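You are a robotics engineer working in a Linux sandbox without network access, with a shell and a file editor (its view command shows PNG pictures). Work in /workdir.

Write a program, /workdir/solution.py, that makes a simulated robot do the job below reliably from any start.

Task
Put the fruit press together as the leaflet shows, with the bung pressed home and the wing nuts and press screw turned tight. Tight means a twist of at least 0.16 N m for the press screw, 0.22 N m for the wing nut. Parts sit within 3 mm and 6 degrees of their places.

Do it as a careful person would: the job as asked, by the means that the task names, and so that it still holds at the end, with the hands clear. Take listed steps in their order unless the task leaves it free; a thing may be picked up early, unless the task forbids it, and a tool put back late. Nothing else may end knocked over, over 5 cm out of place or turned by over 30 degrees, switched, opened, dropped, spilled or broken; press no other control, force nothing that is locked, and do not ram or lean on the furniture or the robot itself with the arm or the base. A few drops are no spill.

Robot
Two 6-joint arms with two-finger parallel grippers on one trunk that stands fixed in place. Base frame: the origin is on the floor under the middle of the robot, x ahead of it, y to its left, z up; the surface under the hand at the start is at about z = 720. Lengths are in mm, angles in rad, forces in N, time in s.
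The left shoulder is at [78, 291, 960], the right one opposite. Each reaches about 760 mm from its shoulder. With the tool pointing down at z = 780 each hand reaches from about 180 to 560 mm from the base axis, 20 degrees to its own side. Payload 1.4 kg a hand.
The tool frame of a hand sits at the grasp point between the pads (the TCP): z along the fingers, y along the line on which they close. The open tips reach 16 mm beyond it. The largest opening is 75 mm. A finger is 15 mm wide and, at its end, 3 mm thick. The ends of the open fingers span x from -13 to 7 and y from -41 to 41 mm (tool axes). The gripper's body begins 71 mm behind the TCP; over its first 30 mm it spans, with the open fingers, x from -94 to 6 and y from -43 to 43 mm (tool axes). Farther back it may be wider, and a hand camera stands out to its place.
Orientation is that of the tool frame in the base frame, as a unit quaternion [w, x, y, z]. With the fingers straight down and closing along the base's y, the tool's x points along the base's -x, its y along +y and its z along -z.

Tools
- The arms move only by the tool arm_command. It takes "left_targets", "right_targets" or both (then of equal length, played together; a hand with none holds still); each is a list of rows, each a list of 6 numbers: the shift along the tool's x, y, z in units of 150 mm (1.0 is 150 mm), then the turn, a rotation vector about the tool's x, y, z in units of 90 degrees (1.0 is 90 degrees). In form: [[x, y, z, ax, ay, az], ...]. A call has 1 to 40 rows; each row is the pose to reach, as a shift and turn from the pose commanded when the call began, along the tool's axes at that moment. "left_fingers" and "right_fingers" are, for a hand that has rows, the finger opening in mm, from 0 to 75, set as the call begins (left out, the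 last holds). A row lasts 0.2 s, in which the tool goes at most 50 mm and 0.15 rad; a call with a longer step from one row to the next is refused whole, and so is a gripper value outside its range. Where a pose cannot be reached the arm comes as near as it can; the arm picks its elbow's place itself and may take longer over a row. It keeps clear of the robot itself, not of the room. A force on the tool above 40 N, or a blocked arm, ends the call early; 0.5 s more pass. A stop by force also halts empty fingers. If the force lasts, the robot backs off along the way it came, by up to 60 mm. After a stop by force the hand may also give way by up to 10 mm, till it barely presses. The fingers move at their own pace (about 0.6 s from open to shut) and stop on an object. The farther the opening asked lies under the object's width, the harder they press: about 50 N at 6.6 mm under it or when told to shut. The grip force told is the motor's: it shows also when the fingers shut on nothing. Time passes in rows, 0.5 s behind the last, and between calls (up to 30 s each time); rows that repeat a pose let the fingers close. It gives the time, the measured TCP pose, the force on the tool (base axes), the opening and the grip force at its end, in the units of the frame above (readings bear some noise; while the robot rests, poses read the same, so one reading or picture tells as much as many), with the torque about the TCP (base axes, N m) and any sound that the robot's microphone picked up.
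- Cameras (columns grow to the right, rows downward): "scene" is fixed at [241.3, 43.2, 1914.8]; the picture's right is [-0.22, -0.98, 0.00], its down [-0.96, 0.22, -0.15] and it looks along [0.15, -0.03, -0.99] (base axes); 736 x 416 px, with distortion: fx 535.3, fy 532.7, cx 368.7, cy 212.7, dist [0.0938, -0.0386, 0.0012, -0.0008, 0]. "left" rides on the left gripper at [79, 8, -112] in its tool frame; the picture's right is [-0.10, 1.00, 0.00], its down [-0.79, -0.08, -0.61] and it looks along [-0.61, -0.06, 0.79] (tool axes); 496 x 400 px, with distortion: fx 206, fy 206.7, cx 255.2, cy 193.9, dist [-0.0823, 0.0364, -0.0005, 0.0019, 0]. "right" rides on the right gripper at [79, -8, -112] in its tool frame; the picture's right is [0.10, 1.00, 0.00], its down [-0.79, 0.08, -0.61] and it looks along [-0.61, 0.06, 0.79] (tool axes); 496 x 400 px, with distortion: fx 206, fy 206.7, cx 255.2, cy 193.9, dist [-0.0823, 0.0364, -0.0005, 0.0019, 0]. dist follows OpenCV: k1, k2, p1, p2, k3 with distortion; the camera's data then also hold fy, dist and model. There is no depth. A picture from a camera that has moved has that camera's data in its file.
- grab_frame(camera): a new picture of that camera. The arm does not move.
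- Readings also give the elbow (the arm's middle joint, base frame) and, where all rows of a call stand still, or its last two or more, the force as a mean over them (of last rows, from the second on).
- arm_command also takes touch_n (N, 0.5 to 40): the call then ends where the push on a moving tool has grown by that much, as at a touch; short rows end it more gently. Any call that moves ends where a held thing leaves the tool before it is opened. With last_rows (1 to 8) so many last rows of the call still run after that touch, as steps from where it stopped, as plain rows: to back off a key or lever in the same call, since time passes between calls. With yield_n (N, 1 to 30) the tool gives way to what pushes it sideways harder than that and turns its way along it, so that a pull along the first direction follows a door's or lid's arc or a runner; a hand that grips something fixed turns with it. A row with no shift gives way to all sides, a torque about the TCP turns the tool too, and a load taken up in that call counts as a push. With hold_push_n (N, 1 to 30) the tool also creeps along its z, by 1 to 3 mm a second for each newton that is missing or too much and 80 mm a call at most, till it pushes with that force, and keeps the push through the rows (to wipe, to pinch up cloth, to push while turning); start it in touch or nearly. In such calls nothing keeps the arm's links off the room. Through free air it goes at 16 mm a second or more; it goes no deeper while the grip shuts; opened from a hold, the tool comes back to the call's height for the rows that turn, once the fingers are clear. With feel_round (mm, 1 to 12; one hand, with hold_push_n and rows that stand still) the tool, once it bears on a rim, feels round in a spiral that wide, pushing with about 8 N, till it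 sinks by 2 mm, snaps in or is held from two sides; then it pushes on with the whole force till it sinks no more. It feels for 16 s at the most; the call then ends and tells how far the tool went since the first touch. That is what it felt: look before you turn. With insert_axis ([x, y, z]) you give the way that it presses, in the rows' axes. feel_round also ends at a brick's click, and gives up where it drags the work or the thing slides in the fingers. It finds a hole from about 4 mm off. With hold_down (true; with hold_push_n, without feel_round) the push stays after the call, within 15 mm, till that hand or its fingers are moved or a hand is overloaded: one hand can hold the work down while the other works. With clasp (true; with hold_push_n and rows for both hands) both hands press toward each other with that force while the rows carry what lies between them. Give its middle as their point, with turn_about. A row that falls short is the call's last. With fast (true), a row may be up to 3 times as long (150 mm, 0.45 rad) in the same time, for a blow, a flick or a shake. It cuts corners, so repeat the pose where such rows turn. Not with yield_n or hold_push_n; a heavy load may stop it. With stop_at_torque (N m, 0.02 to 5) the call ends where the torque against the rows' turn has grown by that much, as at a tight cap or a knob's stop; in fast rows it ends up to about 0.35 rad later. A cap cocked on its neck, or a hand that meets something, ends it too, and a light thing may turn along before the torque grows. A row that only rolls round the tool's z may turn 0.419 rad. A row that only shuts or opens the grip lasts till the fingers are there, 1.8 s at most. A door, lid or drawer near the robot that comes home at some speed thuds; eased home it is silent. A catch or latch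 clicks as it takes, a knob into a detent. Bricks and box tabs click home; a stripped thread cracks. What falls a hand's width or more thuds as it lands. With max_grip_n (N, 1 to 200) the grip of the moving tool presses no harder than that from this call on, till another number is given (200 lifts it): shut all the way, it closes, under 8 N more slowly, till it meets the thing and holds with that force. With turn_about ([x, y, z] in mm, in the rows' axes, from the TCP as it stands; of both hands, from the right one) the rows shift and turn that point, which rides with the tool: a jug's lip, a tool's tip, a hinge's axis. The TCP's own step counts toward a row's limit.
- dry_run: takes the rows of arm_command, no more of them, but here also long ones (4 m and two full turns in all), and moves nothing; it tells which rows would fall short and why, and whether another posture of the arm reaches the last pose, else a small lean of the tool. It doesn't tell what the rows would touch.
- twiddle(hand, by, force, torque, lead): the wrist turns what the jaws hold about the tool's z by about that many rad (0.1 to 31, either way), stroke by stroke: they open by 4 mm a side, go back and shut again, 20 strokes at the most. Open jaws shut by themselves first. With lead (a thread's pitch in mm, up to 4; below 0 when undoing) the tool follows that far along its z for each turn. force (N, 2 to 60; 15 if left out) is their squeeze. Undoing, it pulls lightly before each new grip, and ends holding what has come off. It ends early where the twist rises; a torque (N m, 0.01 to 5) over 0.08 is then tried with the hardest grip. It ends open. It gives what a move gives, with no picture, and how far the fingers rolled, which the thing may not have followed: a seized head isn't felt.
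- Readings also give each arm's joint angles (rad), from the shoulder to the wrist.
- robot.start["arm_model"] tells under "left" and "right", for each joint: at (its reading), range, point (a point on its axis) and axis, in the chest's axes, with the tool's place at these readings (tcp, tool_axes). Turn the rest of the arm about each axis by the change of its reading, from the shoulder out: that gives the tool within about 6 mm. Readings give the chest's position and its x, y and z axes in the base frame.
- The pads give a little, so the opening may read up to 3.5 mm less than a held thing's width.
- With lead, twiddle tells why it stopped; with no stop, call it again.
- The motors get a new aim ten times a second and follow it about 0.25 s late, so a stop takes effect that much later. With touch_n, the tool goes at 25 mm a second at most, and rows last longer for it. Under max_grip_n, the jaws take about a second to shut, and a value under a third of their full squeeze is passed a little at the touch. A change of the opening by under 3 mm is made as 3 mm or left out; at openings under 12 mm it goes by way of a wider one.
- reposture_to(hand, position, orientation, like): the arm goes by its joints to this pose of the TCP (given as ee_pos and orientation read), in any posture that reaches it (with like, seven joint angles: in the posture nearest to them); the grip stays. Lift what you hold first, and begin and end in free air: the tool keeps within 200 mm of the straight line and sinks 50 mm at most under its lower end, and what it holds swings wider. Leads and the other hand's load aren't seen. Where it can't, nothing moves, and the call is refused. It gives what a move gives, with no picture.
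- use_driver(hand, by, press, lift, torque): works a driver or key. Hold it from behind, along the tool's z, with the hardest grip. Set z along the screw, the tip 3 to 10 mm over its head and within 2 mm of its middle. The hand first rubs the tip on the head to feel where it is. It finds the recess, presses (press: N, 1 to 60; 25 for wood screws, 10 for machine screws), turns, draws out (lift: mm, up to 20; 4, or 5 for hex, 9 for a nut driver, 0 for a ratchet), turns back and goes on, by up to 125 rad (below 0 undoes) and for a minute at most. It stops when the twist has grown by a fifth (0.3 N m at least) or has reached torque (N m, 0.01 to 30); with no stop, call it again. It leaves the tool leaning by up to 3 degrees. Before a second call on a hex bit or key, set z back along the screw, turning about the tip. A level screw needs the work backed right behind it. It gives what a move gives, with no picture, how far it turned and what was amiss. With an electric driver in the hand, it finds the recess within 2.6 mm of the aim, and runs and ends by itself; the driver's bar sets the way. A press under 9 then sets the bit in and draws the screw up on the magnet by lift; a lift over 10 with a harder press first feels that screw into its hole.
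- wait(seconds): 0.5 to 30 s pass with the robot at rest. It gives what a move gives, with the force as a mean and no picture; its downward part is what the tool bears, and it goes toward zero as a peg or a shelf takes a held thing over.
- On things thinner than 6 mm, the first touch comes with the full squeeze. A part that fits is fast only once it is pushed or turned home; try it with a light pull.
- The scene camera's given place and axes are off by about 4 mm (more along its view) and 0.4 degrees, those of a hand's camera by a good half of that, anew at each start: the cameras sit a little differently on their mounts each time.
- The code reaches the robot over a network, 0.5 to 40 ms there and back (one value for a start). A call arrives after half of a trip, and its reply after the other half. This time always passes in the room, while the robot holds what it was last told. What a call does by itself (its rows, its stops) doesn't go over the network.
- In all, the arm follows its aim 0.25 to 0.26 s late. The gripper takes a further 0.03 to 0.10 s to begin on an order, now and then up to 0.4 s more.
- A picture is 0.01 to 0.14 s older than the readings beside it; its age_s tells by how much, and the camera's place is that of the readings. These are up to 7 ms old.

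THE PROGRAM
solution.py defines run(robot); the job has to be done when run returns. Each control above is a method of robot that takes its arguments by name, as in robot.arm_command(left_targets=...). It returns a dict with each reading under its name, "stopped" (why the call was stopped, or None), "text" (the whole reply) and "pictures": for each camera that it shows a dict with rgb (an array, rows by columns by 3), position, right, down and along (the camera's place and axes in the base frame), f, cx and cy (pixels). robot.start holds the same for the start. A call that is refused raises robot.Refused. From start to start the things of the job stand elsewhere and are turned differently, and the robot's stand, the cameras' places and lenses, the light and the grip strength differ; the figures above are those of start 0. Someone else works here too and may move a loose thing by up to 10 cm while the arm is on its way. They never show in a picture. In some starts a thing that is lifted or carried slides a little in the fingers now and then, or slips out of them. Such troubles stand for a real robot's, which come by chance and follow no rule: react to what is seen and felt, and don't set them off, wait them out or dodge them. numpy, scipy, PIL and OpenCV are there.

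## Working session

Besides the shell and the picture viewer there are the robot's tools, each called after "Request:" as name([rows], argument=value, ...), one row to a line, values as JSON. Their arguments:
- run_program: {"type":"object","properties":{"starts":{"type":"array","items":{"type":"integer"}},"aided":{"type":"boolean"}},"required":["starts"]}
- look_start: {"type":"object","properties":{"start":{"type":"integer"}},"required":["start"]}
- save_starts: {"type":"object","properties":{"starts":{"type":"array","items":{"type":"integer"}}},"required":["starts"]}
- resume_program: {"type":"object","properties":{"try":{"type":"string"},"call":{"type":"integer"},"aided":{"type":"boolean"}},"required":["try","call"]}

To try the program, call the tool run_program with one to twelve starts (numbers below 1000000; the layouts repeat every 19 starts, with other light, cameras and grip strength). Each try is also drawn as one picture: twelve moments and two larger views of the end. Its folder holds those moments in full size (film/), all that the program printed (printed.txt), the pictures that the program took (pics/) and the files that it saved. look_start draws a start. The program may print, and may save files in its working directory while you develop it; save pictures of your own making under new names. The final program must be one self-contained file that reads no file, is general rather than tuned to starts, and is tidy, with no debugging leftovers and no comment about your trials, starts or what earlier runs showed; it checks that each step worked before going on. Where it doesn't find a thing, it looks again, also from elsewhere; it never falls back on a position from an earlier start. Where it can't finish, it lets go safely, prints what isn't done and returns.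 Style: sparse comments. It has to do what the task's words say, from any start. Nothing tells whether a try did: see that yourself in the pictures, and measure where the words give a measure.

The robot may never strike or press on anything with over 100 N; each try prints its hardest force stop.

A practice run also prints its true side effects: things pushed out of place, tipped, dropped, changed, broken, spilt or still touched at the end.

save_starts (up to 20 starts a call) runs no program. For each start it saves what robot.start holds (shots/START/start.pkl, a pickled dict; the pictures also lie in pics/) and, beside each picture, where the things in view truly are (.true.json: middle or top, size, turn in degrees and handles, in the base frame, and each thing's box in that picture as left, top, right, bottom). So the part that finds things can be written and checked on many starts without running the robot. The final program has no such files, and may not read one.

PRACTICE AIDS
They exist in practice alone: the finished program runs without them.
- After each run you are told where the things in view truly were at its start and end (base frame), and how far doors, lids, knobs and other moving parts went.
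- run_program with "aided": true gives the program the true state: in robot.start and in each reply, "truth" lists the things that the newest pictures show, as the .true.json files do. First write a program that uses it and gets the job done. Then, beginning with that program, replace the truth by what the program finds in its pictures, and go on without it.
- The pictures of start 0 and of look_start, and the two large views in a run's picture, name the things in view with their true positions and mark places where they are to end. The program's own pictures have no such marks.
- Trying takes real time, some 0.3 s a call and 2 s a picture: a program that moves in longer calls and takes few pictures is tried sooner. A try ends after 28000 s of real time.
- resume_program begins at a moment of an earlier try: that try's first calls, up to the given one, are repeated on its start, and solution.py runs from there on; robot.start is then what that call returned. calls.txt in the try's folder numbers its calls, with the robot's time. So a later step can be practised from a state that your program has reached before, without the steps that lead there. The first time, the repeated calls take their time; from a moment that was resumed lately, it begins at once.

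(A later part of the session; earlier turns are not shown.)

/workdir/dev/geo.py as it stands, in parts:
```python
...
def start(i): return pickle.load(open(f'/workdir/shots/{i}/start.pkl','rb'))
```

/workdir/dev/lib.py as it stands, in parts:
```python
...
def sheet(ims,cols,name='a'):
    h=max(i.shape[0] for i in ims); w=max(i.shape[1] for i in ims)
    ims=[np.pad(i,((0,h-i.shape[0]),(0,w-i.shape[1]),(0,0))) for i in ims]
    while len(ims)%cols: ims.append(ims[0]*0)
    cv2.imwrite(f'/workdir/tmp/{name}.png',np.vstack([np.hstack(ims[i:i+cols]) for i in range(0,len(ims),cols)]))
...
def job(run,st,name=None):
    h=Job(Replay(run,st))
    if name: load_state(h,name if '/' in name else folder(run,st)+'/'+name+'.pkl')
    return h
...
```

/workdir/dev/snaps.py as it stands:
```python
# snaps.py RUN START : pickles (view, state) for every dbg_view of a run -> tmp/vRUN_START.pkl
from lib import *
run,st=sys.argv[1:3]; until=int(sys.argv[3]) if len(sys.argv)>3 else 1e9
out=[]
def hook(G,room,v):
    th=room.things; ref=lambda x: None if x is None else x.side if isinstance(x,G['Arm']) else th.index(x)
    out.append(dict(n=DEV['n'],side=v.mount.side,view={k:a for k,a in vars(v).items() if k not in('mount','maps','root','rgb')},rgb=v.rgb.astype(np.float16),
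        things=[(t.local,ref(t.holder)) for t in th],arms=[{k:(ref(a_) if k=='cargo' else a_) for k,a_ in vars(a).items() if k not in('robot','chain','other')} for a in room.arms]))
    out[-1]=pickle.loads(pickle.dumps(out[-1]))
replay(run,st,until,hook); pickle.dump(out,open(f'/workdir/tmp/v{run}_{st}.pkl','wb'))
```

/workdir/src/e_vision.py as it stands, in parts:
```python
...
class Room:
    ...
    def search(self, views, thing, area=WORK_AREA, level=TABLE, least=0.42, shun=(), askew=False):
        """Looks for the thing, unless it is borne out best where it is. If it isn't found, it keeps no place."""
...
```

View /workdir/tmp/a.png

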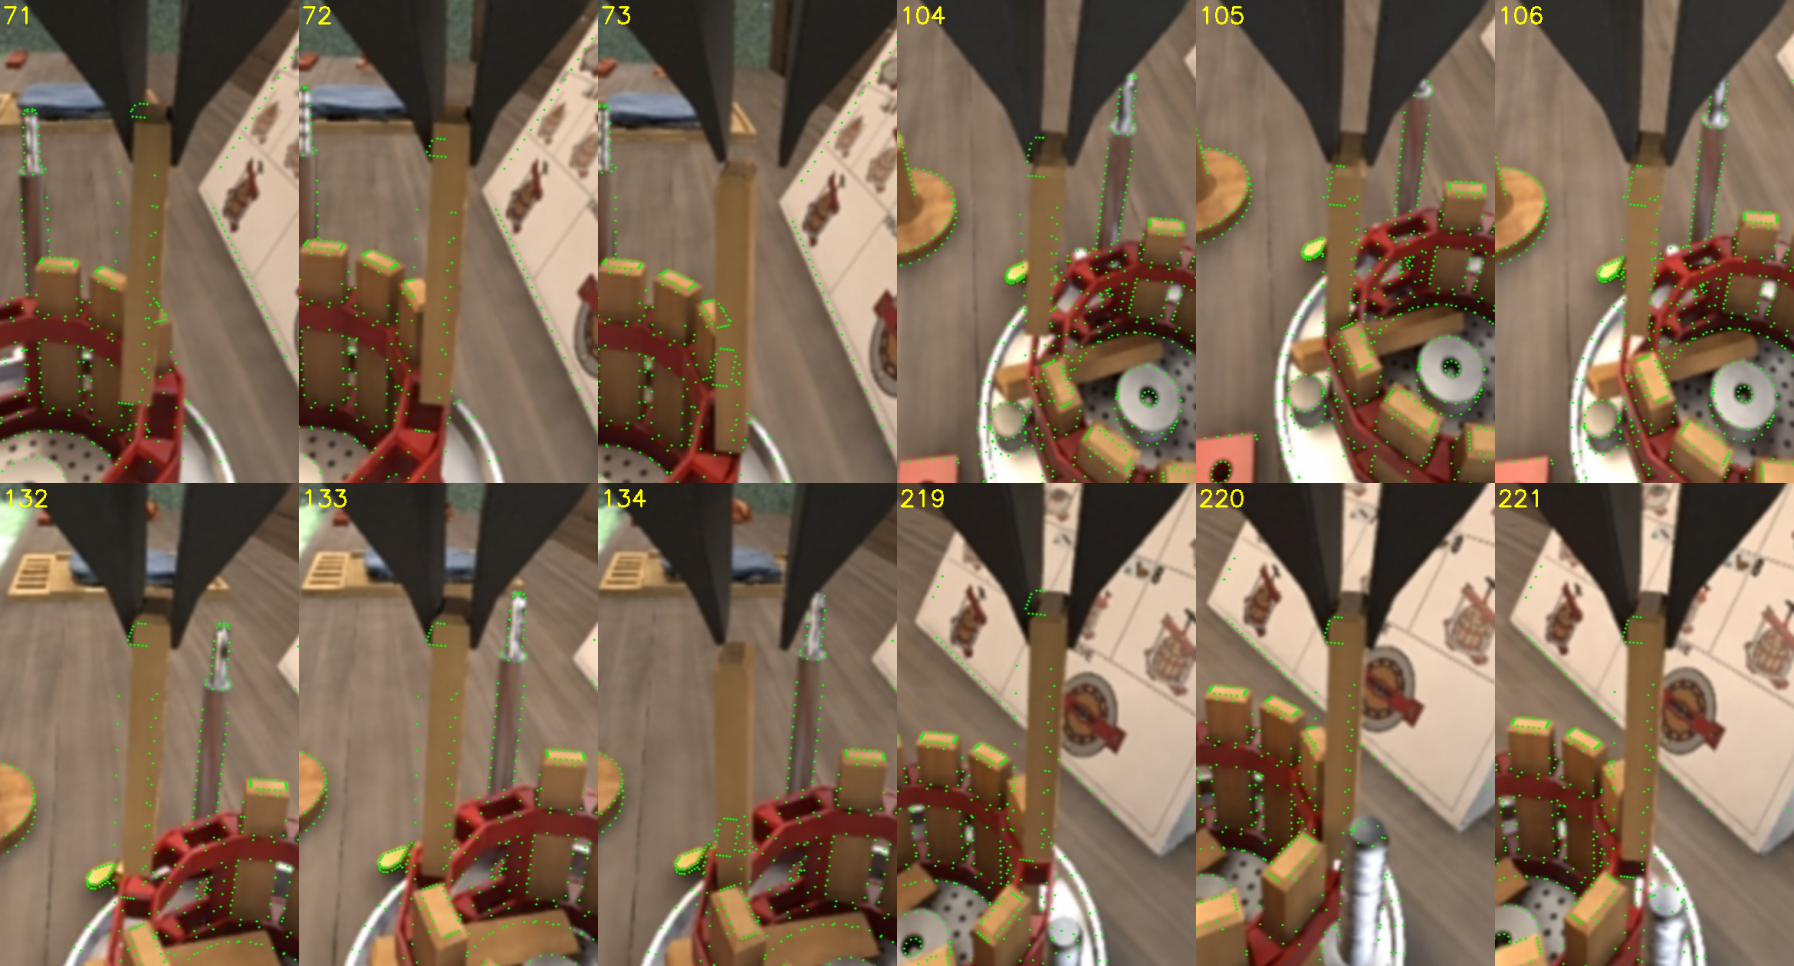

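```bash
cd /workdir; cat src/d_arm.py; cat dev/lib.py
```

```text
# ---------------------------------------------------------------- the arms

STIFFNESS = np.array([80.0, 80.0, 80.0, 9.5, 9.5, 9.5])
FRICTION = np.radians([0.38, 0.42, 0.42, 0.61, 0.68, 0.65])
# Angles for each N m of load: the friction that it adds, and by how much the motors overbear it.
RUB = np.radians([0.107, 0.107, 0.107, 0.55, 0.8, 0.7])
YIELD = np.radians([0, 0.018, 0.035, 0.05, 0.64, 0])
TRAIL = np.radians([0.2, 0.07, 0.03, 0.04, 0.1, 0.06])
PLAY = np.radians([0, 0, 0, 0.13, 0.12, 0.2])
FLEX = np.radians([0, 0, 0, 0.42, 0, 0])
DROOP = np.radians([0, 0.3, 0.1, 0, 0, 0])
TRUNK = np.array([162.0, 440.0, 935.0])


def finger_balls():
    """x, y, z and radius, with y from the pad."""
    balls = []
    for z in (14.5, 11, 7, 3, -2, -8, -15, -24, -35, -47):
        r = np.interp(-z, [-16, 0, 20, 40, 55], [2.6, 5, 12, 20, 26]) / 2
        far = np.interp(-z, [-16, 0, 18, 35, 48], [-5, -15, -35, -60, -94])
        n = min(int((8 - far) / (2 * r)) + 1, 5)
        balls += [(x, r, z, r) for x in np.linspace(far + r, 8 - r, n)]
    return np.array(balls)


FINGER = np.r_[finger_balls(), [(x, 17, -68, 15) for x in (-80, -55, -30, -5)]]
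PALM = np.array([(x, y, -74, 15) for x in (-80, -55, -30, -5) for y in (-32, -11, 11, 32)]
                + [(-44, 0, z, 33) for z in (-105, -130, -155)])


def camera_pose(picture):
    axes = np.array([picture["right"], picture["down"], picture["along"]]).T
    return pose(Rotation.from_matrix(axes).as_matrix(), picture["position"])


class Mount:
    """The fixed camera's error of place, learnt from what it sees."""

    jitter = spread(0.05, 0.05, 0.05, 0.003, 0.003, 0.003)
    correction = np.eye(4)

    def __init__(self, picture):
        self.side = "scene"
        self.given = camera_pose(picture)
        self.errors, self.tone = np.zeros(6), None
        self.doubt = np.diag(np.r_[4, 4, 6, np.radians([0.3] * 3)] ** 2)

    def camera(self, q, errors):
        return displaced(self.given, errors)


class Arm:
    """An arm with soft joints. Its errors of stand, joints and camera are learnt from its pictures."""

    jitter = spread(0.8, 0.8, 0.8, 0.12, 0.12, 0.12)

    def __init__(self, robot, side):
        self.robot, self.side = robot, side
        self.sign = 1 if side == "left" else -1
        self.chain = Chain(robot.start, side)
        self.errors, self.doubt = np.radians(-0.75) * np.eye(17)[4], self.first_doubt()
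        self.way, self.slack, self.sag = np.zeros(6), np.zeros(6), np.zeros(6)
        self.friction, self.heard = FRICTION.copy(), []
        self.note(robot.start)
        self.aim = self.motors.copy()
        self.lens = inv(self.chain.fk(self.motors)) @ camera_pose(robot.start["pictures"][side])
        x, y, z = self.lens[:3, 3]
        self.stalk = np.array([(s * x, y, z - 9, 8) for s in (0, 0.2, 0.4, 0.6, 0.8)] + [(x + 8, y, z - 9, 17)])
        self.correction = np.eye(4)
        self.cargo, self.held_gap, self.held_at, self.held_as, self.mishaps = None, 0.0, None, None, 0
        self.aligned, self.tone, self.other = False, None, None

    def first_doubt(self):
        """The covariance of the errors. Their shifts of the tool cancel where it stands ahead of the shoulder."""
        ahead, angles = np.array([430.0, 0, -110]), [5, 8, 9, 10]
        levers = self.chain.jacobian(self.chain.ik(pose(pointing(0, 0), self.chain.shoulder + ahead)))[:3]
        sizes = np.r_[2, 2, 2.5, np.radians([0.35, 0.35, 0.35, 0.15, 0.25, 2.4, 1.6, 2.6]), 2, 2, 2, np.radians([0.15] * 3)]
        causes = np.diag(sizes)
        causes[:3, angles] = -np.c_[np.cross(UP, ahead), levers[:, 3:]] * sizes[angles]
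        return causes @ causes.T

    def note(self, reply):
        q = np.array(reply[self.side + "_joint angles"])[JOINTS]
        J, rounding = self.chain.jacobian(q)[:3], reply[self.side + "_ee_pos"] - self.chain.fk(q)[:3, 3]
        self.motors = q + J.T @ np.linalg.solve(J @ J.T + 5e3 * np.eye(3), rounding)
        self.gap, self.squeeze = reply[self.side + "_finger_gap"], reply[self.side + "_gripper_force"]
        self.force = np.array(reply.get(self.side + "_mean force", reply[self.side + "_contact_force"]))
        self.torque = np.array(reply[self.side + "_ft_torque"])
        self.heard += [reply["heard"]] if reply.get("heard") else []

    @property
    def q(self):
        return self.motors - TRAIL * self.slack

    @property
    def pose(self):
        return self.tool(self.q)

    @property
    def foot(self):
        """The middle of the underside of the held thing, in the tool frame."""
        return self.cargo.local[:3, 3]

    def stand(self, errors):
        centre = pose(p=self.chain.shoulder)
        return centre @ nudge(errors[:6]) @ inv(centre)

    def bend(self, q, errors):
        load = self.chain.loads(q)
        return np.r_[0, errors[6:11]] + DROOP + FLEX * load + PLAY * np.tanh(load / 0.05)

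    def camera(self, q, errors):
        return self.stand(errors) @ self.chain.fk(q + self.bend(q, errors)) @ self.lens @ nudge(errors[11:])

    def tool(self, q):
        return self.correction @ self.stand(self.errors) @ self.chain.fk(q + self.bend(q, self.errors))

    def solve(self, goals, exact=True):
        links = self.chain.ik(inv(self.correction @ self.stand(self.errors)) @ goals)
        q = links - np.r_[0, self.errors[6:11]]
        for _ in range(2 * exact):
            q = links - self.bend(q, self.errors)
        return q

    def elbow_room(self, q):
        """How far the elbow is from nearly straight, both as it reads and as it really is."""
        swing, bend = self.chain.hand * q[..., 0], q[..., 2] + self.chain.crook
        farther = (self.errors[0] * np.cos(swing) + self.errors[1] * np.sin(swing)) * (1 / self.chain.links).sum()
        return np.minimum(bend, np.arccos(np.clip(np.cos(bend) + farther, -1, 1))) - 0.18

    def margin(self, q):
        """The least angle left to a joint's end."""
        low, high = self.chain.limits.T
        return np.minimum(np.minimum(q - low, high - q).min(-1), self.elbow_room(q))

    def hand_balls(self, gap):
        """Balls that fill the hand, in the tool frame, for one or more openings."""
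        half = np.asarray(gap, float)[..., None, None] / 2
        finger = FINGER + half * [0, 1, 0, 0]
        fixed = np.broadcast_to(np.r_[PALM, self.stalk], finger.shape[:-2] + (len(PALM) + len(self.stalk), 4))
        return np.concatenate([finger, finger * [1, -1, 1, 1], fixed], -2)

    def link_balls(self, q):
        _, points, axes = self.chain.frames(q)
        shoulder, elbow, wrist, yaw, roll = (points[..., j, :] for j in range(1, 6))
        motor = yaw + 0.8 * axes[..., 4, :] * ((yaw - roll) * axes[..., 4, :]).sum(-1, keepdims=True)
        centres = [a + t * (b - a) for a, b in ((shoulder, elbow), (elbow, wrist)) for t in (0.2, 0.4, 0.6, 0.8, 1)]
        centres = carry(self.stand(self.errors), np.stack(centres + [(wrist + yaw) / 2, motor, roll], -2))
        return np.concatenate([centres, np.full(centres.shape[:-1] + (1,), 42.0)], -1)

    def balls(self, q, gap, tools=None):
        hand = self.hand_balls(gap)
        centres = carry(self.tool(q) if tools is None else tools, hand[..., :3])
        radii = np.broadcast_to(hand[..., 3:], centres.shape[:-1] + (1,))
        return np.concatenate([np.concatenate([centres, radii], -1), self.link_balls(q)], -2)

    def trunk_room(self, q):
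        """How far the hand and the forearm keep from the robot's trunk, as the controller reckons it."""
        balls = np.delete(self.balls(q, self.gap, self.chain.fk(q)), np.s_[-13:-8], -2)
        return ((np.abs(balls[..., :3]) - TRUNK).max(-1) - balls[..., 3]).min(-1)

    def send(self, aims, fingers=None, **options):
        """Plays joint aims as rows."""
        poses, aims = [self.chain.fk(self.aim)], np.clip(aims, *(self.chain.limits + [0.01, -0.01]).T)
        for goal in self.chain.fk(aims):
            step = offset(inv(poses[-1]) @ goal)
            n = int(max(np.linalg.norm(step[:3]) / 48, np.linalg.norm(step[3:]) / 0.145)) + 1
            poses += list(between(poses[-1], goal, np.arange(1, n + 1) / n))
        if fingers is not None:
            options[self.side + "_fingers"] = float(np.clip(fingers, 0, 75))
        for i in range(0, len(poses) - 1, 40):
            rows = offset(inv(poses[i]) @ np.array(poses[i + 1:i + 41])) / np.repeat([150, np.pi / 2], 3)
            try:
                reply = self.robot.arm_command(**{self.side + "_targets": rows.tolist()}, **options)
            except self.robot.Refused:
                reply = {"stopped": True}
            if reply["stopped"] or any("reach" in key for key in reply):
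                self.reset()
                self.other.reset()
                raise Failed("the arm was stopped")
            self.note(reply)
        self.aim = aims[-1]

    def reset(self):
        """A stop drops the aims of both arms. This gives the arm a known aim again, where it is."""
        self.note(self.robot.wait(seconds=0.5))
        self.aim, self.way = self.motors.copy(), np.zeros(6)
        here = self.chain.fk(self.aim)
        with contextlib.suppress(self.robot.Refused):
            self.note(self.robot.reposture_to(
                hand=self.side, position=here[:3, 3].tolist(), like=np.insert(self.aim, 2, 0).tolist(),
                orientation=np.roll(Rotation.from_matrix(here[:3, :3]).as_quat(), 1).tolist()))

    def strain(self, path, point, force):
        """By how much the joints' aims must lead for a point of the tool to bear on something."""
        levers = self.chain.jacobian(path, carry(self.chain.fk(path), [point])[:, 0])
        return (1e-3 * np.asarray(force)[..., None] * levers[:, :3]).sum(1) / STIFFNESS

    def follow(self, path, push=None, free=True, rest=1, **options):
        """Goes through joint poses, one a row, leading the joints by their friction, the load and the push."""
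        path = np.array(path)
        strain = self.strain(path, *push) if push else np.zeros_like(path)
        if self.cargo:
            strain += self.strain(path, carry(self.cargo.local, self.cargo.part.middle), self.cargo.part.weight * UP)
        path, strain = (np.r_[rows, [rows[-1]] * rest] for rows in (path, strain))
        before, loads = self.motors, self.chain.loads(path)
        aims = path + self.sag + strain - YIELD * loads
        leads = self.friction + TRAIL + RUB * np.abs(strain * STIFFNESS - loads)
        for aim, lead, step in zip(aims, leads, np.diff(path, axis=0, prepend=[self.q])):
            self.way = np.clip(self.way + step / 0.001, -1, 1)
            aim += self.way * lead
        recent = np.r_[[self.q], path][-rest - 6:]
        travelled = np.abs(recent[-1] - recent[0]) > 0.015
        self.send(aims, **options)
        self.slack = np.where(travelled, self.way, np.clip(self.slack + (self.motors - before) / TRAIL, -1, 1))
        dbg_weigh(self, path, travelled, free)
        if free:
            short = np.clip(path[-1] - self.q, -0.015, 0.015) * (np.abs(self.way) > 0.99)
            self.sag = np.clip(0.9 * self.sag + 0.3 * short, -0.012, 0.012)
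            self.friction += 0.06 * travelled * self.way * short

    def sweep(self, corners, pace=40.0, **options):
        """Goes through corners in joint space, easing in and out."""
        corners = np.array([self.q, *corners])
        fine = np.vstack([np.linspace(a, b, 12, endpoint=False) for a, b in zip(corners, corners[1:])] + [corners[-1:]])
        poses = self.chain.fk(fine)
        steps = offset(inv(poses[:-1]) @ poses[1:])
        rows = np.maximum(np.linalg.norm(steps[:, :3], axis=1), 300 * np.linalg.norm(steps[:, 3:], axis=1)) / pace
        length = np.r_[0, np.cumsum(rows + 1e-9)]
        n = int(length[-1] + 2.5)
        speed = np.minimum(1, np.minimum((np.arange(n) + 1) / 2, (n - np.arange(n)) / 3.5))
        marks = np.cumsum(speed) / speed.sum() * length[-1]
        self.follow(np.transpose([np.interp(marks, length, joint) for joint in fine.T]), **options)

    def line(self, goal, pace=12.0, **options):
        """Goes straight to the goal, but keeps within reach and off the trunk."""
        n = 4 + int(6 * np.linalg.norm(displacement(self.pose, goal)[3:]))
        poses = between(self.pose, goal, np.arange(1, n + 1) / n)
        inward = unit((self.chain.shoulder - goal[:3, 3]) * [1, 1, 0])
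        for _ in range(80):
            path = self.solve(poses)
            far, near = self.elbow_room(path) < 0.03, self.trunk_room(path) < 0
            if not (far | near).any():
                break
            poses[far, :3, 3] += inward
            poses[near, 0, 3] += 1
        self.sweep(np.clip(path, *self.chain.limits.T), pace, **options)

    def miss(self, goal, point=(0, 0, 0)):
        return carry(goal, point) - carry(self.pose, point)

    def settle(self, goal, within=0.8, point=(0, 0, 0), tries=4, free=True):
        """Creeps on till the point of the tool is where the goal has it."""
        for _ in range(tries):
            error = np.r_[self.miss(goal, point), displacement(self.pose, goal)[3:]] * np.repeat([1, 80], 3)
            if np.linalg.norm(error[:2]) < within and np.abs(error[2:]).max() < 2 * within:
                return
            J = self.chain.jacobian(self.q, carry(self.pose, point)) * np.repeat([1, 80], 3)[:, None]
            options = []
            for used in itertools.product((False, True), repeat=6):
                step = np.zeros(6)
                step[list(used)] = np.linalg.lstsq(J[:, list(used)], error, rcond=None)[0]
                left = ((error - J @ step) ** 2 @ [1, 1, 0.25, 1, 1, 1]
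                        + (0.002 * J[:, list(used)]).T ** 2 @ [1, 1, 0.25, 1, 1, 1] @ np.ones(sum(used)))
                if self.margin(self.q + step) >= min(self.margin(self.q), 0.02):
                    options.append((left, step))
            step = min(options, key=lambda option: option[0])[1]
            if not step.any():
                return
            self.way[step == 0] *= 0.5
            self.follow([self.q + step], free=free, rest=2)

    def relax(self, fingers=None, **options):
        """Takes the spring out of the joints."""
        self.way = np.zeros(6)
        self.send([self.motors + self.sag - YIELD * self.chain.loads(self.q)] * 2, fingers, **options)

    def fingers(self, opening, **options):
        self.send([self.aim], opening, **options)
import sys,glob,pickle,os,time
os.environ['OMP_NUM_THREADS']=os.environ['OPENBLAS_NUM_THREADS']='1'
for f in sorted(glob.glob('/workdir/src/*.py'))+['/workdir/dev/debug.py']: exec(compile(open(f).read(),f,'exec'))
DEV['dir']='/workdir/tmp'
def sheet(ims,cols,name='a'):
    h=max(i.shape[0] for i in ims); w=max(i.shape[1] for i in ims)
    ims=[np.pad(i,((0,h-i.shape[0]),(0,w-i.shape[1]),(0,0))) for i in ims]
    while len(ims)%cols: ims.append(ims[0]*0)
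    cv2.imwrite(f'/workdir/tmp/{name}.png',np.vstack([np.hstack(ims[i:i+cols]) for i in range(0,len(ims),cols)]))
class End(BaseException): pass
def folder(run,start='*'): return glob.glob(f'/workdir/runs/{int(run):03d}_start{start}')[0]
class Replay:
    class Refused(Exception): pass
    def __init__(s,run,start='*',until=1e9):
        s.f=open(folder(run,start)+'/tape.pkl','rb'); s.start=pickle.load(s.f); s.until=until; DEV.update(n=0,calls=0,t=0.)
    def __getattr__(s,name):
        def call(**k):
            if DEV['calls']>=s.until: raise End('until')
            try: n,_,r=pickle.load(s.f)
            except EOFError: raise End('tape out')
            if n!=name: raise End(f'diverged at {DEV["calls"]}: {name} for {n}')
            DEV['calls']+=1; DEV['n']+=name=='grab_frame'; DEV['t']=r.get('time',DEV['t']); return r
        return call
def tape(run,start='*'):
    f=open(folder(run,start)+'/tape.pkl','rb'); out=[('start',{},pickle.load(f))]
    while True:
        try: out.append(pickle.load(f))
        except EOFError: return out
def plot(curves,w=260,h=260,dots=True,title=''):
    im=np.full((h,w,3),255,np.uint8); A=np.vstack([np.c_[x,y] for x,y in curves]); lo,hi=A.min(0),A.max(0); hi=hi+1e-6
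    f=lambda x,y: np.int32((np.c_[x,y]-lo)/(hi-lo)*[w-20,-(h-34)]+[10,h-16])
    if lo[1]<0<hi[1]: cv2.polylines(im,[f([lo[0],hi[0]],[0,0])],False,(200,200,200))
    for (x,y),c in zip(curves,itertools.cycle([(200,0,0),(0,0,220),(0,150,0),(0,150,200),(150,0,150),(0,0,0)])):
        if dots!='only': cv2.polylines(im,[f(x,y)],False,c,1,cv2.LINE_AA)
        if dots:
            for p in f(x,y): cv2.circle(im,tuple(p),1,c,-1)
    cv2.putText(im,'%s y %.2f..%.2f'%(title,lo[1],hi[1]),(2,12),0,.4,(0,0,0)); cv2.putText(im,'x %.2f..%.2f'%(lo[0],hi[0]),(2,h-3),0,.4,(0,0,0)); return im
import io,contextlib,types
def replay(run,st,until=1e9,hook=None):
    """Runs the run's own solution.py on its tape; returns its module namespace with ['H']."""
    G={}; exec(compile(open(folder(run,st)+'/solution.py').read(),'sol','exec'),G)
    R=Replay(run,st,until); G['DEV']=DEV; DEV['log']=io.StringIO(); G['Tap']=lambda r:r; G['save_state']=lambda h,*a:G.update(H=h)
    G['dbg_view']=lambda room,v,text='': hook and hook(G,room,v)
    try: G['run'](R)
    except (End,Exception) as e: print("replay end:",e)
    DEV['log']=None; return G
def job(run,st,name=None):
    h=Job(Replay(run,st))
    if name: load_state(h,name if '/' in name else folder(run,st)+'/'+name+'.pkl')
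    return h
def snaps(run,st):
    """Yields (n, job, view) with the state as it was at each dbg_view."""
    f=f'/workdir/tmp/v{run}_{st}.pkl'
    if not os.path.exists(f): os.system(f'cd /workdir/dev; python3 snaps.py {run} {st} >/dev/null')
    h=job(run,st); th=h.room.things; ref=lambda x: None if x is None else getattr(h,x) if isinstance(x,str) else th[x]
    for s in pickle.load(open(f,'rb')):
        for t,(l,o) in zip(th,s['things']): t.local,t.holder=l,ref(o)
        h.room.area=WORK_AREA[:2]+around(h.base.middle,510)[2:]
        for a,d in zip(h.arms,s['arms']): vars(a).update(d); a.cargo=ref(a.cargo)
        v=View.__new__(View); vars(v).update(s['view']); v.mount=getattr(h,s['side']); v.maps={}; v.rgb=s['rgb'].astype(np.float32); v.root=np.sqrt(v.rgb+10); v.n=s['n']
        yield s['n'],h,v
RUNS={s:r for r,ss in ((22,(0,1,3,4,5,6)),(23,(7,8,9,10,11,13)),(24,(14,15,16,17,18)),(21,(2,12))) for s in ss}
def assemble(h):
    b=h.base; h.strainer.put(b.pose@shift(z=FLOOR),b); h.cage.put(b.pose@pose(rz(90),(0,0,FLOOR)),b)
    for s,slot in zip(h.staves,SLOTS): s.put(h.cage.pose@slot,h.cage)
    h.ram.put(b.pose@shift(z=FLOOR+20),b); h.beam.put(b.pose@pose(rz(90),(0,0,SHOULDER)),b); h.bung.put(b.pose@shift(DRAIN,0,FLOOR-7.2),b)
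def topview(h,x=(250,780),y=(-480,330),sc=.55,text='',extra=()):
    im=np.full((int((x[1]-x[0])*sc),int((y[1]-y[0])*sc),3),235,np.uint8)
    f=lambda P: np.int32(np.c_[(y[1]-P[:,1])*sc,(x[1]-P[:,0])*sc]*8)
    col=dict(steel=(170,170,170),cream=(255,60,60),brown=(60,90,130),wood=(90,170,220),red=(40,40,200),brass=(0,160,0),black=(0,0,0))
    S=[(carry(t.pose,s),t) for t in h.room.known() for s in t.part.solids]
    for P,t in sorted(S,key=lambda a:a[0][:,2].max()+1000*(a[1].part.size<30)):
        c=col[t.part.colour] if t is not h.leaflet else (200,220,220)
        if t is h.base and P[:,2].max()<TABLE+18: c=(120,120,200)
        if t is h.base and P[:,2].max()>TABLE+36: c=(70,70,70)
        if t is h.base and 18<P[:,2].max()-TABLE<27: cv2.polylines(im,[cv2.convexHull(f(P))],True,c,1,cv2.LINE_AA,3); continue
        cv2.fillConvexPoly(im,cv2.convexHull(f(P)),c,cv2.LINE_AA,3)
    for P,c in extra: cv2.polylines(im,[f(np.array(P))],False,c,1,cv2.LINE_AA,3)
    cv2.putText(im,str(text),(3,16),0,.6,(0,0,0),2); return im
def frames(h,run,st,wanted):
    """Yields (n, view) from a tape, with the arms as they were read."""
    f=open(folder(run,st)+'/tape.pkl','rb'); pickle.load(f); n=0
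    while n<max(wanted):
        name,k,r=pickle.load(f)
        if name=='grab_frame':
            n+=1
            if n in wanted:
                side=k['camera']; arm=None if side=='scene' else getattr(h,side)
                if arm: arm.correction=np.eye(4)
                v=h.view(r['pictures'][side],arm); v.n=n; yield n,v
        else:
            for a in h.arms:
                if a.side+'_joint angles' in r: a.note(r)
```

```bash
cd /workdir; cat > dev/t100.py <<'E'
import re,glob,numpy as np
for d in sorted(glob.glob('/workdir/runs/06[4-7]_start*')+glob.glob('/workdir/runs/06[01]_start*')):
    try: L=open(d+'/log.txt').read().split('\n')
    except: continue
    cur=None;rows={}
    for l in L:
        m=re.search(r'plan (.*?) [\d.]+ carries \d (\w+) .*width ([\d.]+)',l)
        if m: cur=(m[1],m[2],round(float(m[3])/10))
        m=re.search(r'in hand \[(.*?)\] ([\d.]+) ',l)
        if m and cur and cur[0]=='stave' and cur[1]=='right':
            v=np.array(m[1].split(),float); rows.setdefault(cur[2],[]).append((float(m[2]),v[1],np.hypot(v[0],v[2])))
    print(d[-11:],*[f"w{k}: n{len(r)} fit {np.median(np.array(r)[:,0]):.2f} dy {np.mean(np.array(r)[:,1]):+.2f} slides {(np.array(r)[:,2]>4).sum()} |" for k,r in sorted(rows.items())])
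E
python3 dev/t100.py
```

```text
060_start33
061_start10
/061_start3
/061_start5
/061_start8
064_start36 w1: n20 fit 0.75 dy -0.19 slides 0 | w2: n10 fit 0.68 dy -0.02 slides 0 |
065_start39 w1: n12 fit 0.67 dy -0.02 slides 0 | w2: n18 fit 0.65 dy -0.06 slides 0 |
065_start40 w1: n16 fit 0.70 dy -0.41 slides 0 | w2: n10 fit 0.63 dy -0.46 slides 0 |
065_start41 w1: n15 fit 0.79 dy +0.13 slides 0 | w2: n8 fit 0.73 dy +0.16 slides 0 |
065_start42 w1: n12 fit 0.70 dy +0.32 slides 0 | w2: n23 fit 0.59 dy +0.20 slides 1 |
065_start43 w1: n18 fit 0.76 dy +0.10 slides 0 | w2: n13 fit 0.71 dy +0.15 slides 0 |
065_start44 w1: n14 fit 0.76 dy +0.19 slides 0 | w2: n18 fit 0.77 dy +0.19 slides 0 |
066_start45 w1: n16 fit 0.71 dy -0.04 slides 0 | w2: n12 fit 0.61 dy -0.15 slides 0 |
066_start46 w1: n16 fit 0.74 dy -0.25 slides 0 | w2: n10 fit 0.76 dy -0.35 slides 0 |
066_start47 w1: n14 fit 0.69 dy +0.31 slides 0 | w2: n16 fit 0.67 dy +0.07 slides 0 |
066_start48 w1: n17 fit 0.79 dy +0.10 slides 1 | w2: n12 fit 0.68 dy +0.02 slides 0 |
066_start49 w1: n16 fit 0.74 dy -0.11 slides 0 | w2: n11 fit 0.74 dy -0.14 slides 0 |
066_start50 w1: n15 fit 0.73 dy +0.27 slides 0 | w2: n18 fit 0.66 dy +0.37 slides 0 |
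067_start51 w1: n17 fit 0.70 dy +0.10 slides 0 | w2: n8 fit 0.67 dy +0.30 slides 0 |
067_start52 w1: n14 fit 0.82 dy -0.03 slides 0 | w2: n20 fit 0.70 dy -0.17 slides 0 |
067_start53 w1: n16 fit 0.76 dy -0.15 slides 1 | w2: n10 fit 0.78 dy -0.11 slides 1 |
067_start54 w1: n14 fit 0.67 dy +0.06 slides 0 | w2: n18 fit 0.68 dy +0.03 slides 0 |
067_start55 w1: n21 fit 0.72 dy -0.19 slides 0 | w2: n10 fit 0.66 dy -0.20 slides 0 |
067_start56 w1: n24 fit 0.23 dy -0.18 slides 5 | w2: n18 fit 0.49 dy -0.44 slides 1 |
```

```bash
cd /workdir; ls shots | wc -l; sed -n 1,200p src/a_geometry.py; cat dev/debug.py
```

```text
49
"""Assembles the fruit press: bung, strainer, cage, staves, ram, beam, wing nuts, press screw."""
import contextlib
import functools
import itertools

import cv2
import numpy as np
from scipy.spatial import ConvexHull
from scipy.spatial.transform import Rotation

TABLE = 720.0
UP = np.array([0.0, 0.0, 1.0])


class Failed(Exception):
    """A step did not work."""


# ---------------------------------------------------------------- geometry

def turn(w):
    return Rotation.from_rotvec(w).as_matrix()


def angle_axis(R):
    return Rotation.from_matrix(R).as_rotvec()


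def rx(deg):
    return turn(np.multiply.outer(np.radians(deg), [1, 0, 0]))


def ry(deg):
    return turn(np.multiply.outer(np.radians(deg), [0, 1, 0]))


def rz(deg):
    return turn(np.multiply.outer(np.radians(deg), [0, 0, 1]))


def pose(R=np.eye(3), p=(0, 0, 0)):
    M = np.zeros(np.broadcast_shapes(np.shape(R)[:-2], np.shape(p)[:-1]) + (4, 4))
    M[..., :3, :3], M[..., :3, 3], M[..., 3, 3] = R, p, 1
    return M


def shift(x=0.0, y=0.0, z=0.0):
    return pose(p=(x, y, z))


def on_table(x, y, yaw=0.0, z=0.0):
    return pose(rz(yaw), (x, y, TABLE + z))


def inv(M):
    return np.linalg.inv(M)


def carry(M, points):
    moved = np.asarray(points, float) @ np.swapaxes(M[..., :3, :3], -1, -2)
    return moved + (M[:3, 3] if M.ndim == 2 else M[..., None, :3, 3])


def nudge(d):
    return pose(turn(d[..., 3:]), d[..., :3])


def offset(M):
    return np.concatenate([M[..., :3, 3], angle_axis(M[..., :3, :3])], -1)


def between(A, B, t):
    """The pose at the fraction t of the way from A to B."""
    return A @ nudge(np.multiply.outer(t, offset(inv(A) @ B)))


def unit(v):
    return v / np.maximum(np.linalg.norm(v, axis=-1, keepdims=True), 1e-12)


def heading(v):
    return np.degrees(np.arctan2(v[1], v[0]))


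def wrap(deg, period=360.0):
    return (deg + period / 2) % period - period / 2


def slant(M):
    return np.degrees(np.arccos(np.clip(M[2, 2], -1, 1)))


def pointing(yaw, tilt):
    """Fingers down, then leaned by tilt towards the heading yaw; they close level."""
    return rz(yaw) @ ry(-tilt) @ np.diag([-1.0, 1.0, -1.0])


def ngon(r, n, start=0.0):
    a = start + np.arange(n) * 2 * np.pi / n
    return r * np.c_[np.cos(a), np.sin(a)]


def rect(w, h, x=0.0, y=0.0):
    return np.array([[-w, -h], [w, -h], [w, h], [-w, h]]) / 2 + [x, y]


def at_height(xy, z):
    return np.c_[xy, np.full(len(xy), float(z))]


def skew(v):
    return np.cross(np.eye(3), np.asarray(v)[..., None, :])


def spaced(n):
    return (np.arange(n) + 0.5) / max(n, 1) * 0.8 + 0.1


def grid(*axes):
    return np.stack(np.meshgrid(*axes, indexing="ij"), -1).reshape(-1, len(axes))


def span(half, step):
    return np.linspace(-half, half, 2 * int(np.ceil(half / step)) + 1)


def displaced(M, d):
    """M shifted by d[:3] and turned about its origin by d[3:], in base axes."""
    return pose(turn(d[..., 3:]) @ M[:3, :3], M[:3, 3] + d[..., :3])


def displacement(A, B):
    spin = angle_axis(B[..., :3, :3] @ np.swapaxes(A[..., :3, :3], -1, -2))
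    return np.concatenate([B[..., :3, 3] - A[..., :3, 3], spin], -1)


def spread(x=0.0, y=0.0, z=0.0, ax=0.0, ay=0.0, az=0.0):
    """How far a pose may be off, in mm and degrees, as the columns of a matrix."""
    sizes = np.r_[x, y, z, np.radians([ax, ay, az])]
    return np.diag(sizes)[:, sizes > 0]


def spread_about(frame, M, **sizes):
    """The spread of the pose M, given along and about the axes of another frame."""
    R, lever = frame[:3, :3], skew(M[:3, 3] - frame[:3, 3])
    return np.block([[R, -lever @ R], [0 * R, R]]) @ spread(**sizes)


import pickle, time, os, sys
np.set_printoptions(precision=2, suppress=True, linewidth=200)
DEV = dict(n=0, calls=0, t=0.0, live=True)
def fmt(a):
    if isinstance(a, (float, np.floating)): return "%.2f" % a
    if isinstance(a, np.ndarray) and a.shape == (4, 4): return "[%.1f %.1f %.1f yaw %.1f slant %.1f]" % (*a[:3, 3], heading(a[:3, 0]), slant(a))
    if isinstance(a, np.ndarray): return str(a).replace("\n", "")
    if isinstance(a, Thing): return a.part.name + (fmt(a.pose) if a.found else "[?]")
    if isinstance(a, Arm): return a.side
    if isinstance(a, Hands): return " ".join(fmt(t) for t in a.room.things if t.part.name != "stave") + "".join("\n  %s %s" % (m.side, fmt(m.errors * np.repeat([1, 57.3, 1, 57.3], [3, 8, 3, 3]))) for m in a.arms)
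    return str(a)
def dbg_quiet(on): DEV['quiet'] = on
def dbg(*a):
    if DEV.get('quiet'): return
    print("%d/%d %.0f" % (DEV["calls"], DEV["n"], DEV["t"]), *map(fmt, a), flush=True, file=DEV.get("log") or sys.stdout)
def overlay(room, v, sc=2, at=None, half=40, text="", things=None, balls=False):
    im = cv2.resize(v.rgb[:, :, ::-1].clip(0, 255).astype(np.uint8), None, fx=sc, fy=sc, interpolation=cv2.INTER_CUBIC)
    P = room.outline(v, room.known() if things is None else things)[0]
    for p in (v.project(P) + .5) * sc - .5: cv2.circle(im, tuple(np.round(p * 8).astype(int)), 6 if sc < 3 else 8, (0, 255, 0), -1, cv2.LINE_AA, 3)
    if balls:
        for b in v.balls:
            if b[2] > 20: cv2.circle(im, tuple(((v.project(carry(v.pose, b[:3])) + .5) * sc).astype(int)), int(b[3] / b[2] * v.focal[0] * sc), (255, 200, 0), 1)
    if at is not None: im = cv2.getRectSubPix(im, (2 * half * sc, 2 * half * sc), tuple((v.project(np.array(at, float)) + .5) * sc))
    if v.mount.side != "scene": im = im[::-1, ::-1]
    im = np.ascontiguousarray(im); cv2.putText(im, str(text), (3, 18), 0, .6, (0, 255, 255), 1); return im
def dbg_view(room, v, text=""):
    cv2.imwrite(DEV.get("dir", ".") + "/o%03d.jpg" % getattr(v, "n", DEV["n"]), overlay(room, v, 3, text="%d %s" % (getattr(v, "n", DEV["n"]), text)), [1, 88])
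class Tap:
    """Records every call and reply, for replay."""
    def __init__(s, robot):
        s.robot, s.start, s.Refused = robot, robot.start, robot.Refused
        DEV["log"] = open("log.txt", "w")
        s.f = open("tape.pkl", "wb"); pickle.dump(robot.start, s.f)
    def __getattr__(s, name):
        def call(**k):
            r = getattr(s.robot, name)(**k)
            DEV["calls"] += 1; DEV["n"] += name == "grab_frame"; DEV["t"] = r.get("time", DEV["t"])
            if "truth" in r: DEV["truth"] = r["truth"]
            keep = dict(r) if name == "grab_frame" else {a: b for a, b in r.items() if a != "pictures"}
            pickle.dump((name, k, keep), s.f); s.f.flush()
            if r.get("stopped") or any("reach" in a for a in r): dbg("STOPPED", r.get("stopped"), [b for a, b in r.items() if "reach" in a])
            snd = [(a, b) for a, b in r.items() if "sound" in a or "heard" in a]
            if snd: dbg("SOUND", snd)
            return r
        return call
def tilt_of(M): return "(hd %.0f tilt %.0f)" % (heading(np.cross(M[:3, 1], UP)), np.degrees(np.arctan2(M[2, 0], -M[2, 2]) * -1))
def save_state(h, name):
    th = h.room.things; ref = lambda x: None if x is None else x.side if isinstance(x, Arm) else th.index(x)
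    pickle.dump(dict(things=[(t.local, ref(t.holder)) for t in th], scene=(h.scene.errors, h.scene.doubt), tone=h.scene.tone, dev={k: DEV[k] for k in ("n", "calls", "t")},
        arms=[{k: (ref(v) if k == "cargo" else v) for k, v in vars(a).items() if k not in ("robot", "chain", "other")} for a in h.arms],
        extra={k: v for k, v in vars(h).items() if k in ("spots",)}), open(name, "wb"))
def load_state(h, name):
    S = pickle.load(open(name, "rb")); th = h.room.things
    ref = lambda x: None if x is None else getattr(h, x) if isinstance(x, str) else th[x]
    for t, (l, o) in zip(th, S["things"]): t.local, t.holder = l, ref(o)
    h.room.area = WORK_AREA[:2] + around(h.base.middle, 510)[2:]
    h.scene.errors, h.scene.doubt = S["scene"]; h.scene.tone = S.get("tone", np.float32([4.8,4.6,4.4])); DEV.update(S["dev"]); vars(h).update(S["extra"])
    for a, d in zip(h.arms, S["arms"]): vars(a).update(d); a.cargo = ref(a.cargo); a.tone = np.float32([4.8,4.6,4.4]) if a.tone is None else a.tone
def dbg_weigh(a, path, travelled, free):
    if a.cargo and free and travelled[1:4].all():
        u = a.strain(path, carry(a.cargo.local, a.cargo.part.middle), UP)[-1]; s = (path[-1] - a.q + a.sag) * travelled
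        dbg("  weigh", a.cargo.part.name, a.cargo.part.weight + u @ s / (u @ u), "short", np.degrees(path[-1] - a.q), "sag", np.degrees(a.sag))
def resume(robot, origin, state=None):
    """origin: folder of the try that began at the start; state: pickle path."""
    t = Tap(robot)
    if "arm_model" not in t.start or "pictures" not in t.start or len(t.start["pictures"]) < 3:
        t.start = pickle.load(open('/workdir/shots/%s/start.pkl' % origin.split('start')[1], 'rb'))
        t.f.seek(0); t.f.truncate(); pickle.dump(t.start, t.f)
    h = Job(t); load_state(h, '/workdir/runs/' + state); return h
def dbg_save(h, name):
    if name == 'survey': DEV['k'] = 0; return save_state(h, 'survey.pkl')
    dbg('SAVE', DEV['k'], name); save_state(h, 's%d.pkl' % DEV['k']); DEV['k'] += 1
def carry_on(h, k0, skip=()):
    """Runs the steps after s<k0>.pkl."""
    DEV['k'] = k0 + 1
    try:
        for k, (name, *step) in enumerate(h.steps()):
            if k > k0:
                if name not in skip: h.attempt(*step)
                dbg_save(h, name)
        print('done')
    except Failed as e: print(e)
    h.clear_off()
```

```bash
cd /workdir/dev; cat > t101.py <<'E'
from lib import *
ims=[]
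for run,st in ((67,56),(67,52),(66,47),(65,40)):
    h=job(run,st,'survey')
    print(st,[ (a.side,np.round(a.errors[11:14],1),np.round(np.degrees(a.errors[14:]),2),np.round(np.sqrt(np.diag(a.doubt))[11:14],1)) for a in h.arms])
    p=h.robot.start['pictures']['right']; im=cv2.resize(p['rgb'][40:270,120:400,::-1],None,fx=3,fy=3,interpolation=cv2.INTER_CUBIC)
    im=np.uint8(255*(im/255.)**0.6)
    ims.append(im)
sheet(ims,2)
E
python3 t101.py
```

```text
56 [('left', array([1.7, 0.9, 0.5]), array([-0.01,  0.  , -0.02]), array([0.8, 1. , 1. ])), ('right', array([-6.5,  4.2, -0.2]), array([-0.02,  0.14,  0.21]), array([0.8, 1. , 1.1]))]
52 [('left', array([-0.2,  1.2, -0.1]), array([ 0.  , -0.07, -0.05]), array([0.8, 1. , 1.1])), ('right', array([ 1. , -0.1, -1. ]), array([-0.05, -0.02, -0.04]), array([0.8, 1. , 1. ]))]
47 [('left', array([2.1, 1.3, 2.3]), array([-0.1 , -0.05, -0.07]), array([0.8, 1. , 1. ])), ('right', array([ 1.8, -1.2,  3. ]), array([-0.28, -0.11, -0.1 ]), array([0.8, 1. , 1. ]))]
40 [('left', array([ 1.9,  1.2, -1.4]), array([ 0.13, -0.15, -0.16]), array([0.8, 1. , 1. ])), ('right', array([-1. ,  1.6,  1.1]), array([0.02, 0.07, 0.05]), array([0.8, 1. , 1. ]))]
```

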